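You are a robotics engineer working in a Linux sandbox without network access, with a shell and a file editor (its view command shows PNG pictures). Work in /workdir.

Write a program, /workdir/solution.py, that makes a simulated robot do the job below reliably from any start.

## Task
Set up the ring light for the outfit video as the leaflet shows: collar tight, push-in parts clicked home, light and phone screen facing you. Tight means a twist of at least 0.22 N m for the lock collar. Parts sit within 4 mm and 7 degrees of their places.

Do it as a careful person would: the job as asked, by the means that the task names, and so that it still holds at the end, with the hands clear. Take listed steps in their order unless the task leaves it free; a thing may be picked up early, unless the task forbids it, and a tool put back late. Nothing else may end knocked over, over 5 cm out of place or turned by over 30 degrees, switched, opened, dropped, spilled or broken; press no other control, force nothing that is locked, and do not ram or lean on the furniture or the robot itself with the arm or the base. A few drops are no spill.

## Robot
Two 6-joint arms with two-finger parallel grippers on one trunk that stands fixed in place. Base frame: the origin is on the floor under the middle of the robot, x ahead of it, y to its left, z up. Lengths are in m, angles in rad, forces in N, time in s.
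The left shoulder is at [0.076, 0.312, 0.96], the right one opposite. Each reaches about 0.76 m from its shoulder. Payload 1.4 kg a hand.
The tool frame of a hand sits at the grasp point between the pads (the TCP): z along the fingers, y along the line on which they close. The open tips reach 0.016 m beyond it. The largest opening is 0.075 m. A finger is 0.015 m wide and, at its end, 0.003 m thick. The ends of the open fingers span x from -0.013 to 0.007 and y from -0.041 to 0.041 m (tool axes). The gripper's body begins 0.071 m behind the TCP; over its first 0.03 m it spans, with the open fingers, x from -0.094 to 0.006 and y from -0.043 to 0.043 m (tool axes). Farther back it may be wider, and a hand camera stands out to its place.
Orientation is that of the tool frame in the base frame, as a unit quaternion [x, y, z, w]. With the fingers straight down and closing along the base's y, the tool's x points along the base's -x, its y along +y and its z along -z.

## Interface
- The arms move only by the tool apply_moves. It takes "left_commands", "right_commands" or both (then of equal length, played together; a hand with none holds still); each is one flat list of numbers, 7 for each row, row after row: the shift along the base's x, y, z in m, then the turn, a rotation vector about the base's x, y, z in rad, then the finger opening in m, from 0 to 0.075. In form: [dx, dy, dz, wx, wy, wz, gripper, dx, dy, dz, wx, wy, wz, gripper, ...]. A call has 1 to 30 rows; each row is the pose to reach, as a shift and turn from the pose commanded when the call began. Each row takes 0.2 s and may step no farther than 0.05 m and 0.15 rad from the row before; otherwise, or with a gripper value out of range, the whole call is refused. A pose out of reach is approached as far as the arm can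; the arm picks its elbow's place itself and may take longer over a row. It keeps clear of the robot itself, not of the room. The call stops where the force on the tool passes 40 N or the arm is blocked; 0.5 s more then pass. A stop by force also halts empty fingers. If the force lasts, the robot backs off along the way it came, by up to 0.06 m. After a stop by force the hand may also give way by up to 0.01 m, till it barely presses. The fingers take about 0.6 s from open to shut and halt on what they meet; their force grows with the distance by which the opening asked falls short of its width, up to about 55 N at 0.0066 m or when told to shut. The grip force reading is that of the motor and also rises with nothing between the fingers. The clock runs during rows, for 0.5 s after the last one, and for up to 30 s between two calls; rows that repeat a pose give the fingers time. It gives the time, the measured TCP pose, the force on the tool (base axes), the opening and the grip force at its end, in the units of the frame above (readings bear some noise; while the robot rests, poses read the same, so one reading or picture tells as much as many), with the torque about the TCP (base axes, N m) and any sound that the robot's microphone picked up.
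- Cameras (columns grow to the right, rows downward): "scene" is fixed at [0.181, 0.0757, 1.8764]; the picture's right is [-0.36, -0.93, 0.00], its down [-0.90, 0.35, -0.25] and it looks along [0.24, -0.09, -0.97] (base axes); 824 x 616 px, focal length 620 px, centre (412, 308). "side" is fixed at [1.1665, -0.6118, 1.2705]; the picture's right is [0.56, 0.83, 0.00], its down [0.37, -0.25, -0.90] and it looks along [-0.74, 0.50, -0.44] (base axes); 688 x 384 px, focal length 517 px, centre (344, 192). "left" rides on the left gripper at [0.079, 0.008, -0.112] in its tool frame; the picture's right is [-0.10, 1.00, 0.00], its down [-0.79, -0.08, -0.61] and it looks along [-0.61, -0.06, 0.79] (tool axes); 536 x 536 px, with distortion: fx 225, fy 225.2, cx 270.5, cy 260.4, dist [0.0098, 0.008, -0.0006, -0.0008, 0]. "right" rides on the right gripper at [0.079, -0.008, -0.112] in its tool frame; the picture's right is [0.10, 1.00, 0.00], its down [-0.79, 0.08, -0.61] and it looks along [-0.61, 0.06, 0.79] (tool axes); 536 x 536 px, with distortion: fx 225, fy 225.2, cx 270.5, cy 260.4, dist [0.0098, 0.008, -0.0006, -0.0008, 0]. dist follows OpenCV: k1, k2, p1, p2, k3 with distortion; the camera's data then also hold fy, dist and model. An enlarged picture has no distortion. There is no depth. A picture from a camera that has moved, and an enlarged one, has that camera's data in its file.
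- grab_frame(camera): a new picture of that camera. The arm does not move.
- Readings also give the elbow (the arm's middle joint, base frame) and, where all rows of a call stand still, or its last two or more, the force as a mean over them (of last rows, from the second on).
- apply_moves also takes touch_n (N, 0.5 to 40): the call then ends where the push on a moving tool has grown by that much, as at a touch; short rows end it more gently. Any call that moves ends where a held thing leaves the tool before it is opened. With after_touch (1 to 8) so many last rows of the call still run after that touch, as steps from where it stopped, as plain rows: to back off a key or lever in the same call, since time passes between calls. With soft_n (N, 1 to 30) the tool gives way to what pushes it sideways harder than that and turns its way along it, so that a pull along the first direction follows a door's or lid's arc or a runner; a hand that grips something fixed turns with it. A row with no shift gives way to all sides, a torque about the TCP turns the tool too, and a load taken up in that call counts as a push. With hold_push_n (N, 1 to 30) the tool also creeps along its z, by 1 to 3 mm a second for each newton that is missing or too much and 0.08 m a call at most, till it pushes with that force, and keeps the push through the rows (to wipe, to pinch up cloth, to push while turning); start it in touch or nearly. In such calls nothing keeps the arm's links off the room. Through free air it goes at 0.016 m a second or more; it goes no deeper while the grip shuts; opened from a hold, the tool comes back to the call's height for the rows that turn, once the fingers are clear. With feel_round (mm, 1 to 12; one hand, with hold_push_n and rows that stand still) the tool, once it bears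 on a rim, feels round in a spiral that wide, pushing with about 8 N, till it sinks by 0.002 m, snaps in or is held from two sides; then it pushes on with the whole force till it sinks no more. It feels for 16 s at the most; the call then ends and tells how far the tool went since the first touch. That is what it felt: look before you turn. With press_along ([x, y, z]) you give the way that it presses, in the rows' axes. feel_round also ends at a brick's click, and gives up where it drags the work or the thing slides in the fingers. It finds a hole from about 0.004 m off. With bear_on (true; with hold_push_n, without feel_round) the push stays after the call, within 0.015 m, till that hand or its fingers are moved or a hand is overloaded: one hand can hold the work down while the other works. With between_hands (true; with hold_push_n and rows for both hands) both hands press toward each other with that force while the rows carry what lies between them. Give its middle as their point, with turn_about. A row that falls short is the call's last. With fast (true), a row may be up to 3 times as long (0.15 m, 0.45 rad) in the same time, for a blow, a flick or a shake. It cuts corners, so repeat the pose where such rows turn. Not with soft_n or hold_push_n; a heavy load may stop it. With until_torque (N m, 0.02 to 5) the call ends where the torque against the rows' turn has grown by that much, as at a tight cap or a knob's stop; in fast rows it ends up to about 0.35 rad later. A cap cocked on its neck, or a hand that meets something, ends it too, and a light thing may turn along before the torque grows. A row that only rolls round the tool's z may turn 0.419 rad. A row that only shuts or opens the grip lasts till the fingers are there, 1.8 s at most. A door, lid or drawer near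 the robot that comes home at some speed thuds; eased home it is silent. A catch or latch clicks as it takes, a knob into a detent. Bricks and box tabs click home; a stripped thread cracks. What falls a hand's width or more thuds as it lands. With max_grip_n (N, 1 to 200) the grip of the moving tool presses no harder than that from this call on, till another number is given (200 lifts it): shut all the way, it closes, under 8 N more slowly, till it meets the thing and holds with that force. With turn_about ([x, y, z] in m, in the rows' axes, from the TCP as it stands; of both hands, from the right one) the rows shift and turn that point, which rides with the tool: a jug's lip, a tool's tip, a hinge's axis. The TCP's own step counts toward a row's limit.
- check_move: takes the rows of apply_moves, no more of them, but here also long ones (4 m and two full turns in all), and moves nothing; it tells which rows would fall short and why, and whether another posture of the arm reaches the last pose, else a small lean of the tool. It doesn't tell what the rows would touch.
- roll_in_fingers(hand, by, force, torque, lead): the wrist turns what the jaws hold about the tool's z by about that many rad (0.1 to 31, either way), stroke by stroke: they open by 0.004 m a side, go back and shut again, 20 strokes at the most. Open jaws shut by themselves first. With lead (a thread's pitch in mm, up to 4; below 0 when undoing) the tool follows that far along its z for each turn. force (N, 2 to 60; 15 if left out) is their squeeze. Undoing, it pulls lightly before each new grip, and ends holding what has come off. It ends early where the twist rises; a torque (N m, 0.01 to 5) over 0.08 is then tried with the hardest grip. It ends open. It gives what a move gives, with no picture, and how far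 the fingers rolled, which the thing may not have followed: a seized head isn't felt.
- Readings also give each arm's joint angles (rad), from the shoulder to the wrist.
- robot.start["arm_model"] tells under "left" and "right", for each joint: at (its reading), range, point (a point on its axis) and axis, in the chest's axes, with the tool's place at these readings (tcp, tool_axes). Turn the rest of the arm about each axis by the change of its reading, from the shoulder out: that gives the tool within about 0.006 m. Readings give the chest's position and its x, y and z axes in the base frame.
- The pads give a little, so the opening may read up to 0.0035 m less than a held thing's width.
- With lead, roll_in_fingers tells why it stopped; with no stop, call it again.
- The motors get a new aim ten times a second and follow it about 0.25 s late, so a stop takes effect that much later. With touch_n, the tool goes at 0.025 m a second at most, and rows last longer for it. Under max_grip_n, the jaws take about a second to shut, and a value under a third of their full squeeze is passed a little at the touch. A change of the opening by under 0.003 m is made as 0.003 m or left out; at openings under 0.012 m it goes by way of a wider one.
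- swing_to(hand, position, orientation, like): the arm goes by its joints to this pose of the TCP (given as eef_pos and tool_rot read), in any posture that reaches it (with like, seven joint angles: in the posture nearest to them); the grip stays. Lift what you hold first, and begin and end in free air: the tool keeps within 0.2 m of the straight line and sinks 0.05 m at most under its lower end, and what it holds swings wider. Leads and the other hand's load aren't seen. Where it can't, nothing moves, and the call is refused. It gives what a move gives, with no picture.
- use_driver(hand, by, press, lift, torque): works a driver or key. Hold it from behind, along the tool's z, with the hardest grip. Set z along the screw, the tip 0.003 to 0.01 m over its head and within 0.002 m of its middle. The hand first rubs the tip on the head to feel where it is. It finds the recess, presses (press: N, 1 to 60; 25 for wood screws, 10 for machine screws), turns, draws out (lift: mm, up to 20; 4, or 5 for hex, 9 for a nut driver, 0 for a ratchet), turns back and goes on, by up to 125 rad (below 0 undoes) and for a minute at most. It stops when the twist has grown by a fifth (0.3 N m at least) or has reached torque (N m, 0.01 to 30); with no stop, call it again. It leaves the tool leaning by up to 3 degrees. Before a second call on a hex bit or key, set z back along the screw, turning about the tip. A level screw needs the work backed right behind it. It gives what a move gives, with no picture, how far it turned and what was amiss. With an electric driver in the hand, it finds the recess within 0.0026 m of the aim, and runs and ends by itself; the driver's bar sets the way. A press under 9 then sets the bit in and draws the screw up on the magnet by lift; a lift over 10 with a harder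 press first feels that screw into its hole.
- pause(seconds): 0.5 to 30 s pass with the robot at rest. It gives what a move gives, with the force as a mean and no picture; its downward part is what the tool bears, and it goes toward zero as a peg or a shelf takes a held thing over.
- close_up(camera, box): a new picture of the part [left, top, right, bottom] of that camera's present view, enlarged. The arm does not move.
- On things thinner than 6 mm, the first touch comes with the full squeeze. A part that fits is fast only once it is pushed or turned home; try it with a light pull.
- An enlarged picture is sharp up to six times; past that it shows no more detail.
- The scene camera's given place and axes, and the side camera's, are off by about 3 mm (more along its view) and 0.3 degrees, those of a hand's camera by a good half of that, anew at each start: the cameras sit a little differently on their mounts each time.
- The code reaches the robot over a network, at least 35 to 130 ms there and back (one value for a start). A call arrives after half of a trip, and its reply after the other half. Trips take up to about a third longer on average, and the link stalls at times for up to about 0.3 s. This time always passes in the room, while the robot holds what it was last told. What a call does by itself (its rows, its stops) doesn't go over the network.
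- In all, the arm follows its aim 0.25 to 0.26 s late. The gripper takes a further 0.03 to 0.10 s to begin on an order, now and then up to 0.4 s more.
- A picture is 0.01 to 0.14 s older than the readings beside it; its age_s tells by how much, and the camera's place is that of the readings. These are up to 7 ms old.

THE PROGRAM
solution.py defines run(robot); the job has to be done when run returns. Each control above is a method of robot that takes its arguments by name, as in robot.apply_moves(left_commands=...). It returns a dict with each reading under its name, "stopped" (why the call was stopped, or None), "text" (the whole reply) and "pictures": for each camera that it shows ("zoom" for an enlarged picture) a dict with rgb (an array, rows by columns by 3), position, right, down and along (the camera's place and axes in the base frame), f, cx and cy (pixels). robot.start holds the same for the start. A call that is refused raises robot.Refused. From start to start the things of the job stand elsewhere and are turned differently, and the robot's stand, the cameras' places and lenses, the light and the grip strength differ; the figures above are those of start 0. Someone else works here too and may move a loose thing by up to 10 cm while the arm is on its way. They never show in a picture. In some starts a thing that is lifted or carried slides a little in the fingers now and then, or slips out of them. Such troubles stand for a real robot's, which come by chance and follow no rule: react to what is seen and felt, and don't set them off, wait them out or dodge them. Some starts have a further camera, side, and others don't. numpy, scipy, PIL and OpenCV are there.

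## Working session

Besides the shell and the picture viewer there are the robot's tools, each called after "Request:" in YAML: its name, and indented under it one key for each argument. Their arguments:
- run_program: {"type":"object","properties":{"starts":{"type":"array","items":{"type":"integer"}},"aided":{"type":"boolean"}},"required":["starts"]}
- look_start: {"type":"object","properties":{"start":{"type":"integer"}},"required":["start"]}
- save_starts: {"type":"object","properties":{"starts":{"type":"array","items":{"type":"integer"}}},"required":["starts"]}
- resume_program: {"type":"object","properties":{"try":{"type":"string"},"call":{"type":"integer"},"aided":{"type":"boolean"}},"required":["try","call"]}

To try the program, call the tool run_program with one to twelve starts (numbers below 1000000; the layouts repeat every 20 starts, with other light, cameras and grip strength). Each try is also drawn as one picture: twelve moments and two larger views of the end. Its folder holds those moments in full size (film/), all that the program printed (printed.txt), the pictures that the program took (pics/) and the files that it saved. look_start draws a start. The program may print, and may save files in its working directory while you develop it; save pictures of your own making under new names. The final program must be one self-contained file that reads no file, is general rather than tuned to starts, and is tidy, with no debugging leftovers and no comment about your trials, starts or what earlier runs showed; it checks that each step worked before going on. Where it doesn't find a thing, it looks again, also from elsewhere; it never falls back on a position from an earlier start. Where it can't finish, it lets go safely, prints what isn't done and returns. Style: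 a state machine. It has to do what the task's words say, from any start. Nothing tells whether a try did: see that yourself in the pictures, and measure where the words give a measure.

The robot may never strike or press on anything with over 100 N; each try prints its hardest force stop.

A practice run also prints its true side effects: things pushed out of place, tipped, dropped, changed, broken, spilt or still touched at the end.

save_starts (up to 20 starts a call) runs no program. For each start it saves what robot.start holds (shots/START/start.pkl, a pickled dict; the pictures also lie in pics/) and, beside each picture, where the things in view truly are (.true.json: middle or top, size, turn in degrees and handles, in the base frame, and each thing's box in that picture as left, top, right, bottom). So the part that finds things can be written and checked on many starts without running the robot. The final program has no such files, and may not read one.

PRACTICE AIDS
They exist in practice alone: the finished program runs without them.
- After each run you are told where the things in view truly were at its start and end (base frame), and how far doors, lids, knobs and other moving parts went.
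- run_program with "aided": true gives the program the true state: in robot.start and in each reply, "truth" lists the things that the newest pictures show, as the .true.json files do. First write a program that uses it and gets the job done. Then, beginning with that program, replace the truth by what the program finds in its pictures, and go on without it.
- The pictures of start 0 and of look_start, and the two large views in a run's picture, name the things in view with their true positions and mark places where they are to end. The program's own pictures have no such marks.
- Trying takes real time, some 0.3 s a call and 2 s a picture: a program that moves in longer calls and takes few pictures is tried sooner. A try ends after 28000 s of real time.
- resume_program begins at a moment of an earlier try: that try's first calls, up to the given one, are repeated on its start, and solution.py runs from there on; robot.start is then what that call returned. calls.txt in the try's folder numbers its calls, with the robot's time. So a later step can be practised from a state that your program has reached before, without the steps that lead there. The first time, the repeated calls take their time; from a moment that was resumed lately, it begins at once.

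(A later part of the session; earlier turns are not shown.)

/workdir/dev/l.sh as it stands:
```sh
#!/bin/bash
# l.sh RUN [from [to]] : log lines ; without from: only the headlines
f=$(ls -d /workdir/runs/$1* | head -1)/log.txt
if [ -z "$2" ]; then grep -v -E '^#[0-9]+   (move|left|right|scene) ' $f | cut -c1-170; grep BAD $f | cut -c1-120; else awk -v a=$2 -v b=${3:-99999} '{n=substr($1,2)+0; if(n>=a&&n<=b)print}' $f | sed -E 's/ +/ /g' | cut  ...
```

```bash
cd /workdir/dev; ./l.sh 014 | tail -40; grep -n -A12 -i 'roll' ../runs/014*/raw.txt | cut -c1-400 | head -120
```

```text
#370 STATE fetch
#370 PLAN collar right legs 1 price 3.0 w 0.038 tilt 20 -> 20 cpu0.6
#382 STATE insert
#399 HEIGHT [-0.47 -0.19 -3.36  3.08  3.77 -2.92]
#401 STATE inspect
#402 SEATED collar False [  1.13  41.19 100.02] tilt [0.02 0.01 1.  ]
#402 [ 0.36  0.92  1.03  1.21 -0.01 -0.12]
#404 COLLAR [ 1.29 42.42 99.28] [-0.01  0.02  1.  ] base [147.32 -80.72 -22.94]
#409 SAYS ['fingers rolled: 2.217', 'strokes: 5', 'stopped: the arm has no room for the strokes']
#409 after [  -1.53   -2.59    3.63  -20.95    9.05 2068.28]
#411 COLLAR [ 0.24 44.03 94.7 ] [-0.01  0.01  1.  ] base [146.13 -80.78 -21.09]
#414 SAYS ['stopped in row 25 (right hand): the held thing left the tool; the commanded pose is now the measured one']
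#418 SAYS ['fingers rolled: 1.92', 'strokes: 2', 'stopped: the grip shut on nothing']
#418 after [   0.99    0.77   34.14   36.14   -3.1  2274.19]
#420 COLLAR [ 0.25 44.67 94.93] [0.01 0.   1.  ] base [146.6  -80.66 -25.96]
#428 SAYS ['fingers rolled: 0.122', 'strokes: 2', 'stopped: the twist at the wrist rose to the torque asked for']
#428 after [ 16.78   9.91  47.31 -22.85 -12.48 625.31]
#430 COLLAR [ 0.25 44.67 94.93] [0.01 0.   1.  ] base [146.6  -80.66 -25.96]
#435 SAYS ['fingers rolled: 0.0', 'strokes: 0', 'stopped: the jaws are shut, and hold nothing']
#435 after [ 0.4  -1.81 -3.31 -1.27 -2.29 -3.6 ]
#437 COLLAR [ 0.25 44.67 94.93] [0.01 0.   1.  ] base [146.6  -80.66 -25.96]
#442 SAYS ['fingers rolled: 0.0', 'strokes: 0', 'stopped: the jaws are shut, and hold nothing']
#442 after [ 0.19  0.31 -0.25  1.2  -3.44  0.33]
#444 COLLAR [12.11 18.77 93.76] [-0.02 -0.03  1.  ]
#370   scene collar BAD moved [0. 0. 0.] 0.0deg err [ 5.7  6.8 -0. ] cpu0.0
#388   scene collar BAD moved [0. 0. 0.] 0.0deg err [ 1.5  0.5 -1.4] cpu0.0
#392   scene collar BAD moved [0. 0. 0.] 0.0deg err [ 1.4  1.  -1.6] cpu0.0
#430   right base BAD q0.15 s1 n364 moved [-1.5  1.7  0.4] 0.5deg err [-19.2  56.8   2.1] cpu0.4
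#430   right collar BAD q0.22 s7 n175 moved [ -9.   -6.7 -11.2] 2.7deg err [26.8 11.5  0.2] cpu0.1
#437   right base BAD q0.24 s1 n281 moved [ 0.3 -0.7  0.4] 2.2deg err [-19.2  56.8   2.1] cpu0.4
#437   right collar BAD q0.34 s19 n243 moved [-20.9  -6.2 -12. ] 12.3deg err [26.8 11.5  0.2] cpu0.1
#444   right base BAD q0.22 s1 n285 moved [ 1.  -0.8  0.9] 2.2deg err [-19.2  56.8   2.1] cpu0.5
28:#409 roll_in_fingers clock: 610.0 | left_eef_pos: [0.2371, 0.4626, 1.1252] | left_tool_rot: [-0.355, 0.9, 0.093, 0.237] | left_ft_force: [-0.5, -0.1, 0.1] | left_ft_torque: [0.04, 0.03, 0.0] | left_width: 0.0574 | left_grasp_force: 0.0 | left_joint angles: [-0.744, -0.264, 0.0, 1.482, 1.41, 1.573, 0.007] | left_elbow: [0.0238, 0.267, 1.2151] | right_eef_pos: [0.4701, -0.15, 0.8393] | right_tool
29-#410 apply_moves clock: 611.5 | left_eef_pos: [0.2371, 0.4626, 1.1252] | left_tool_rot: [-0.355, 0.9, 0.093, 0.237] | left_ft_force: [-0.2, 1.2, 0.3] | left_ft_torque: [0.01, 0.0, 0.03] | left_width: 0.0574 | left_grasp_force: 0.1 | left_joint angles: [-0.744, -0.264, 0.0, 1.482, 1.41, 1.573, 0.007] | left_elbow: [0.0238, 0.267, 1.2151] | right_eef_pos: [0.4696, -0.1513, 0.8518] | right_tool_ro
30-#412 apply_moves clock: 618.5 | left_eef_pos: [0.237, 0.4626, 1.1252] | left_tool_rot: [-0.355, 0.9, 0.093, 0.237] | left_ft_force: [-0.5, -0.1, 0.4] | left_ft_torque: [0.02, 0.01, -0.02] | left_width: 0.0574 | left_grasp_force: 0.1 | left_joint angles: [-0.744, -0.264, 0.0, 1.482, 1.41, 1.573, 0.007] | left_elbow: [0.0238, 0.267, 1.2151] | right_eef_pos: [0.4701, -0.149, 0.8545] | right_tool_r
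31-#413 apply_moves clock: 625.2 | left_eef_pos: [0.237, 0.4626, 1.1251] | left_tool_rot: [-0.355, 0.9, 0.092, 0.236] | left_ft_force: [0.9, -0.4, -0.6] | left_ft_torque: [0.0, 0.02, 0.02] | left_width: 0.0574 | left_grasp_force: 0.0 | left_joint angles: [-0.744, -0.264, 0.0, 1.482, 1.41, 1.573, 0.007] | left_elbow: [0.0238, 0.267, 1.2151] | right_eef_pos: [0.4702, -0.1485, 0.8546] | right_tool_ro
32-#414 apply_moves clock: 630.9 | left_eef_pos: [0.237, 0.4626, 1.1252] | left_tool_rot: [-0.355, 0.9, 0.093, 0.237] | left_ft_force: [-0.8, 0.4, 0.4] | left_ft_torque: [0.0, 0.03, 0.01] | left_width: 0.0574 | left_grasp_force: 0.1 | left_joint angles: [-0.744, -0.264, 0.0, 1.482, 1.41, 1.574, 0.007] | left_elbow: [0.0238, 0.267, 1.2151] | right_eef_pos: [0.4697, -0.1483, 0.8507] | right_tool_rot
33-#415 apply_moves clock: 632.1 | left_eef_pos: [0.237, 0.4626, 1.1252] | left_tool_rot: [-0.355, 0.9, 0.093, 0.237] | left_ft_force: [0.3, -0.1, -0.7] | left_ft_torque: [0.01, 0.02, 0.03] | left_width: 0.0574 | left_grasp_force: 0.1 | left_joint angles: [-0.744, -0.264, 0.0, 1.482, 1.41, 1.574, 0.007] | left_elbow: [0.0238, 0.267, 1.2151] | right_eef_pos: [0.47, -0.1474, 0.8431] | right_tool_rot
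34-#416 apply_moves clock: 633.1 | left_eef_pos: [0.2371, 0.4626, 1.1252] | left_tool_rot: [-0.355, 0.9, 0.093, 0.237] | left_ft_force: [-0.3, 0.1, 0.0] | left_ft_torque: [0.02, -0.02, 0.05] | left_width: 0.0574 | left_grasp_force: 0.1 | left_joint angles: [-0.742, -0.264, 0.0, 1.482, 1.41, 1.574, 0.009] | left_elbow: [0.0238, 0.267, 1.2151] | right_eef_pos: [0.4696, -0.1497, 0.84] | right_tool_ro
35-#417 apply_moves clock: 634.1 | left_eef_pos: [0.237, 0.4626, 1.1252] | left_tool_rot: [-0.355, 0.9, 0.093, 0.237] | left_ft_force: [0.3, 0.2, 0.1] | left_ft_torque: [0.01, 0.04, -0.02] | left_width: 0.0574 | left_grasp_force: 0.0 | left_joint angles: [-0.744, -0.264, 0.0, 1.482, 1.41, 1.574, 0.007] | left_elbow: [0.0238, 0.267, 1.2151] | right_eef_pos: [0.4691, -0.1502, 0.8396] | right_tool_ro
36:#418 roll_in_fingers clock: 677.4 | left_eef_pos: [0.237, 0.4626, 1.1252] | left_tool_rot: [-0.355, 0.9, 0.093, 0.237] | left_ft_force: [0.7, 0.5, 0.1] | left_mean force: [-0.07, 0.05, 0.05] | left_ft_torque: [0.02, -0.02, 0.02] | left_width: 0.0574 | left_grasp_force: 0.0 | left_joint angles: [-0.744, -0.264, 0.0, 1.482, 1.41, 1.574, 0.007] | left_elbow: [0.0238, 0.267, 1.2151] | right_eef_pos
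37-#419 apply_moves clock: 678.8 | left_eef_pos: [0.237, 0.4626, 1.1252] | left_tool_rot: [-0.355, 0.9, 0.093, 0.237] | left_ft_force: [-0.4, 0.1, -0.2] | left_ft_torque: [0.02, -0.02, 0.0] | left_width: 0.0574 | left_grasp_force: 0.1 | left_joint angles: [-0.744, -0.264, 0.0, 1.482, 1.41, 1.574, 0.007] | left_elbow: [0.0238, 0.267, 1.2151] | right_eef_pos: [0.4685, -0.1551, 0.8092] | right_tool_r
38-#421 apply_moves clock: 685.9 | left_eef_pos: [0.237, 0.4626, 1.1252] | left_tool_rot: [-0.355, 0.9, 0.093, 0.237] | left_ft_force: [0.6, 0.1, -0.3] | left_ft_torque: [0.0, 0.0, 0.02] | left_width: 0.0574 | left_grasp_force: 0.0 | left_joint angles: [-0.744, -0.264, 0.0, 1.482, 1.41, 1.574, 0.007] | left_elbow: [0.0238, 0.267, 1.2151] | right_eef_pos: [0.4688, -0.1527, 0.8122] | right_tool_rot:
39-#422 apply_moves clock: 692.5 | left_eef_pos: [0.237, 0.4626, 1.1252] | left_tool_rot: [-0.355, 0.9, 0.093, 0.237] | left_ft_force: [0.7, -0.1, 0.5] | left_ft_torque: [0.0, -0.03, 0.01] | left_width: 0.0574 | left_grasp_force: 0.1 | left_joint angles: [-0.744, -0.264, 0.0, 1.482, 1.41, 1.574, 0.007] | left_elbow: [0.0238, 0.267, 1.2151] | right_eef_pos: [0.4576, -0.1688, 0.8151] | right_tool_ro
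40-#423 apply_moves clock: 699.1 | left_eef_pos: [0.237, 0.4626, 1.1252] | left_tool_rot: [-0.355, 0.9, 0.093, 0.237] | left_ft_force: [-0.4, -0.3, -0.3] | left_ft_torque: [0.02, -0.01, 0.02] | left_width: 0.0574 | left_grasp_force: 0.1 | left_joint angles: [-0.744, -0.264, 0.0, 1.482, 1.41, 1.574, 0.007] | left_elbow: [0.0238, 0.267, 1.2151] | right_eef_pos: [0.4508, -0.164, 0.8191] | right_tool_
41-#424 apply_moves clock: 701.1 | left_eef_pos: [0.237, 0.4626, 1.1252] | left_tool_rot: [-0.355, 0.9, 0.093, 0.237] | left_ft_force: [-0.4, -0.1, 0.4] | left_ft_torque: [0.0, 0.0, 0.0] | left_width: 0.0574 | left_grasp_force: 0.1 | left_joint angles: [-0.744, -0.264, 0.0, 1.482, 1.41, 1.574, 0.007] | left_elbow: [0.0238, 0.267, 1.2151] | right_eef_pos: [0.447, -0.1697, 0.821] | right_tool_rot: [
42-#425 apply_moves clock: 702.1 | left_eef_pos: [0.237, 0.4626, 1.1252] | left_tool_rot: [-0.355, 0.9, 0.093, 0.237] | left_ft_force: [-0.2, -0.4, -0.1] | left_ft_torque: [-0.01, -0.03, -0.01] | left_width: 0.0574 | left_grasp_force: 0.1 | left_joint angles: [-0.744, -0.264, 0.0, 1.482, 1.41, 1.574, 0.007] | left_elbow: [0.0238, 0.267, 1.2151] | right_eef_pos: [0.4467, -0.1697, 0.8209] | right_to
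43-#426 apply_moves clock: 703.1 | left_eef_pos: [0.2371, 0.4626, 1.1252] | left_tool_rot: [-0.355, 0.9, 0.093, 0.237] | left_ft_force: [0.7, 0.1, -0.2] | left_ft_torque: [-0.01, -0.01, 0.03] | left_width: 0.0574 | left_grasp_force: 0.0 | left_joint angles: [-0.744, -0.264, 0.0, 1.482, 1.41, 1.574, 0.007] | left_elbow: [0.0238, 0.267, 1.2151] | right_eef_pos: [0.4465, -0.1699, 0.8204] | right_tool
44-#427 apply_moves clock: 704.1 | left_eef_pos: [0.2369, 0.4627, 1.1252] | left_tool_rot: [-0.355, 0.9, 0.093, 0.237] | left_ft_force: [-0.6, 0.2, 0.0] | left_ft_torque: [0.02, -0.04, -0.03] | left_width: 0.0574 | left_grasp_force: 0.0 | left_joint angles: [-0.744, -0.264, 0.0, 1.482, 1.41, 1.573, 0.007] | left_elbow: [0.0238, 0.267, 1.2151] | right_eef_pos: [0.4456, -0.1701, 0.8197] | right_tool
45:#428 roll_in_fingers clock: 749.4 | left_eef_pos: [0.237, 0.4626, 1.1252] | left_tool_rot: [-0.355, 0.9, 0.093, 0.237] | left_ft_force: [0.1, -0.1, 0.7] | left_mean force: [-0.14, 0.09, 0.31] | left_ft_torque: [0.02, 0.0, -0.02] | left_width: 0.0574 | left_grasp_force: 0.1 | left_joint angles: [-0.744, -0.264, 0.0, 1.482, 1.41, 1.574, 0.007] | left_elbow: [0.0238, 0.267, 1.2151] | right_eef_pos
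46-#429 apply_moves clock: 750.8 | left_eef_pos: [0.237, 0.4626, 1.1252] | left_tool_rot: [-0.355, 0.9, 0.093, 0.237] | left_ft_force: [0.4, -0.5, 0.4] | left_ft_torque: [0.0, -0.02, 0.0] | left_width: 0.0574 | left_grasp_force: 0.0 | left_joint angles: [-0.744, -0.264, 0.0, 1.482, 1.41, 1.574, 0.007] | left_elbow: [0.0238, 0.267, 1.2151] | right_eef_pos: [0.4517, -0.1595, 0.8057] | right_tool_rot
47-#431 apply_moves clock: 757.8 | left_eef_pos: [0.237, 0.4626, 1.1252] | left_tool_rot: [-0.355, 0.9, 0.093, 0.237] | left_ft_force: [-0.7, -0.7, 0.4] | left_ft_torque: [0.02, -0.03, 0.04] | left_width: 0.0574 | left_grasp_force: 0.0 | left_joint angles: [-0.744, -0.264, 0.0, 1.482, 1.41, 1.574, 0.007] | left_elbow: [0.0238, 0.267, 1.2151] | right_eef_pos: [0.4717, -0.1517, 0.8432] | right_tool_
48-#432 apply_moves clock: 758.8 | left_eef_pos: [0.237, 0.4626, 1.1252] | left_tool_rot: [-0.355, 0.9, 0.093, 0.237] | left_ft_force: [0.8, -0.8, 0.0] | left_ft_torque: [0.01, -0.02, 0.02] | left_width: 0.0574 | left_grasp_force: 0.0 | left_joint angles: [-0.744, -0.264, 0.0, 1.482, 1.41, 1.574, 0.007] | left_elbow: [0.0238, 0.267, 1.2151] | right_eef_pos: [0.4692, -0.1494, 0.8396] | right_tool_r
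49-#433 apply_moves clock: 759.8 | left_eef_pos: [0.237, 0.4626, 1.1252] | left_tool_rot: [-0.355, 0.9, 0.093, 0.237] | left_ft_force: [-0.3, -0.6, 0.3] | left_ft_torque: [0.01, -0.01, 0.03] | left_width: 0.0574 | left_grasp_force: 0.1 | left_joint angles: [-0.744, -0.264, 0.0, 1.482, 1.41, 1.574, 0.007] | left_elbow: [0.0238, 0.267, 1.2151] | right_eef_pos: [0.4684, -0.1493, 0.8398] | right_tool_
50-#434 apply_moves clock: 760.8 | left_eef_pos: [0.237, 0.4626, 1.1252] | left_tool_rot: [-0.355, 0.9, 0.093, 0.237] | left_ft_force: [-0.6, 0.0, -0.6] | left_ft_torque: [-0.02, 0.03, 0.04] | left_width: 0.0574 | left_grasp_force: 0.0 | left_joint angles: [-0.744, -0.264, 0.0, 1.482, 1.41, 1.574, 0.007] | left_elbow: [0.0238, 0.267, 1.2151] | right_eef_pos: [0.469, -0.1476, 0.844] | right_tool_ro
51:#435 roll_in_fingers clock: 767.4 | left_eef_pos: [0.237, 0.4626, 1.1252] | left_tool_rot: [-0.355, 0.9, 0.093, 0.237] | left_ft_force: [-0.3, 0.2, 0.0] | left_mean force: [0.0, 0.15, -0.25] | left_ft_torque: [0.01, -0.02, -0.01] | left_width: 0.0574 | left_grasp_force: 0.2 | left_joint angles: [-0.744, -0.264, 0.0, 1.482, 1.41, 1.574, 0.007] | left_elbow: [0.0238, 0.267, 1.2151] | right_eef_po
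52-#436 apply_moves clock: 768.8 | left_eef_pos: [0.237, 0.4626, 1.1252] | left_tool_rot: [-0.355, 0.9, 0.093, 0.237] | left_ft_force: [-0.4, -0.9, 0.0] | left_ft_torque: [0.02, 0.01, 0.0] | left_width: 0.0574 | left_grasp_force: 0.1 | left_joint angles: [-0.744, -0.264, 0.0, 1.482, 1.41, 1.574, 0.007] | left_elbow: [0.0238, 0.267, 1.2151] | right_eef_pos: [0.4683, -0.1454, 0.856] | right_tool_rot
53-#438 apply_moves clock: 770.7 | left_eef_pos: [0.2371, 0.4626, 1.1252] | left_tool_rot: [-0.355, 0.9, 0.093, 0.237] | left_ft_force: [-0.6, 0.7, -0.8] | left_ft_torque: [-0.01, 0.0, 0.0] | left_width: 0.0574 | left_grasp_force: 0.0 | left_joint angles: [-0.744, -0.264, 0.0, 1.482, 1.41, 1.574, 0.007] | left_elbow: [0.0238, 0.267, 1.2151] | right_eef_pos: [0.4679, -0.1491, 0.8407] | right_tool_r
54-#439 apply_moves clock: 771.7 | left_eef_pos: [0.237, 0.4626, 1.1252] | left_tool_rot: [-0.355, 0.9, 0.093, 0.237] | left_ft_force: [0.0, -0.3, 0.0] | left_ft_torque: [-0.01, 0.03, 0.0] | left_width: 0.0574 | left_grasp_force: 0.1 | left_joint angles: [-0.744, -0.264, 0.0, 1.482, 1.41, 1.574, 0.007] | left_elbow: [0.0238, 0.267, 1.2151] | right_eef_pos: [0.4735, -0.1488, 0.8451] | right_tool_ro
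55-#440 apply_moves clock: 772.7 | left_eef_pos: [0.237, 0.4626, 1.1252] | left_tool_rot: [-0.355, 0.9, 0.093, 0.237] | left_ft_force: [0.5, -0.4, -1.0] | left_ft_torque: [0.01, -0.01, -0.01] | left_width: 0.0574 | left_grasp_force: 0.2 | left_joint angles: [-0.744, -0.264, 0.0, 1.482, 1.41, 1.574, 0.007] | left_elbow: [0.0238, 0.267, 1.2151] | right_eef_pos: [0.4676, -0.1518, 0.8383] | right_tool
56-#441 apply_moves clock: 773.7 | left_eef_pos: [0.237, 0.4626, 1.1252] | left_tool_rot: [-0.355, 0.9, 0.093, 0.237] | left_ft_force: [0.2, -0.7, -0.8] | left_ft_torque: [0.02, -0.01, -0.02] | left_width: 0.0574 | left_grasp_force: 0.1 | left_joint angles: [-0.744, -0.264, 0.0, 1.482, 1.41, 1.574, 0.007] | left_elbow: [0.0238, 0.267, 1.2151] | right_eef_pos: [0.4698, -0.1512, 0.8416] | right_tool
57:#442 roll_in_fingers clock: 775.8 | left_eef_pos: [0.237, 0.4626, 1.1252] | left_tool_rot: [-0.355, 0.9, 0.093, 0.237] | left_ft_force: [0.3, 1.3, -0.5] | left_mean force: [-0.09, -0.07, -0.07] | left_ft_torque: [0.02, 0.01, 0.02] | left_width: 0.0574 | left_grasp_force: 0.0 | left_joint angles: [-0.744, -0.264, 0.0, 1.482, 1.41, 1.574, 0.007] | left_elbow: [0.0238, 0.267, 1.2151] | right_eef_p
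58-#443 apply_moves clock: 777.2 | left_eef_pos: [0.237, 0.4626, 1.1252] | left_tool_rot: [-0.355, 0.9, 0.093, 0.237] | left_ft_force: [0.7, -0.2, 0.7] | left_ft_torque: [0.0, 0.01, -0.02] | left_width: 0.0574 | left_grasp_force: 0.1 | left_joint angles: [-0.744, -0.264, 0.0, 1.482, 1.41, 1.574, 0.007] | left_elbow: [0.0238, 0.267, 1.2151] | right_eef_pos: [0.4722, -0.154, 0.8568] | right_tool_rot
```

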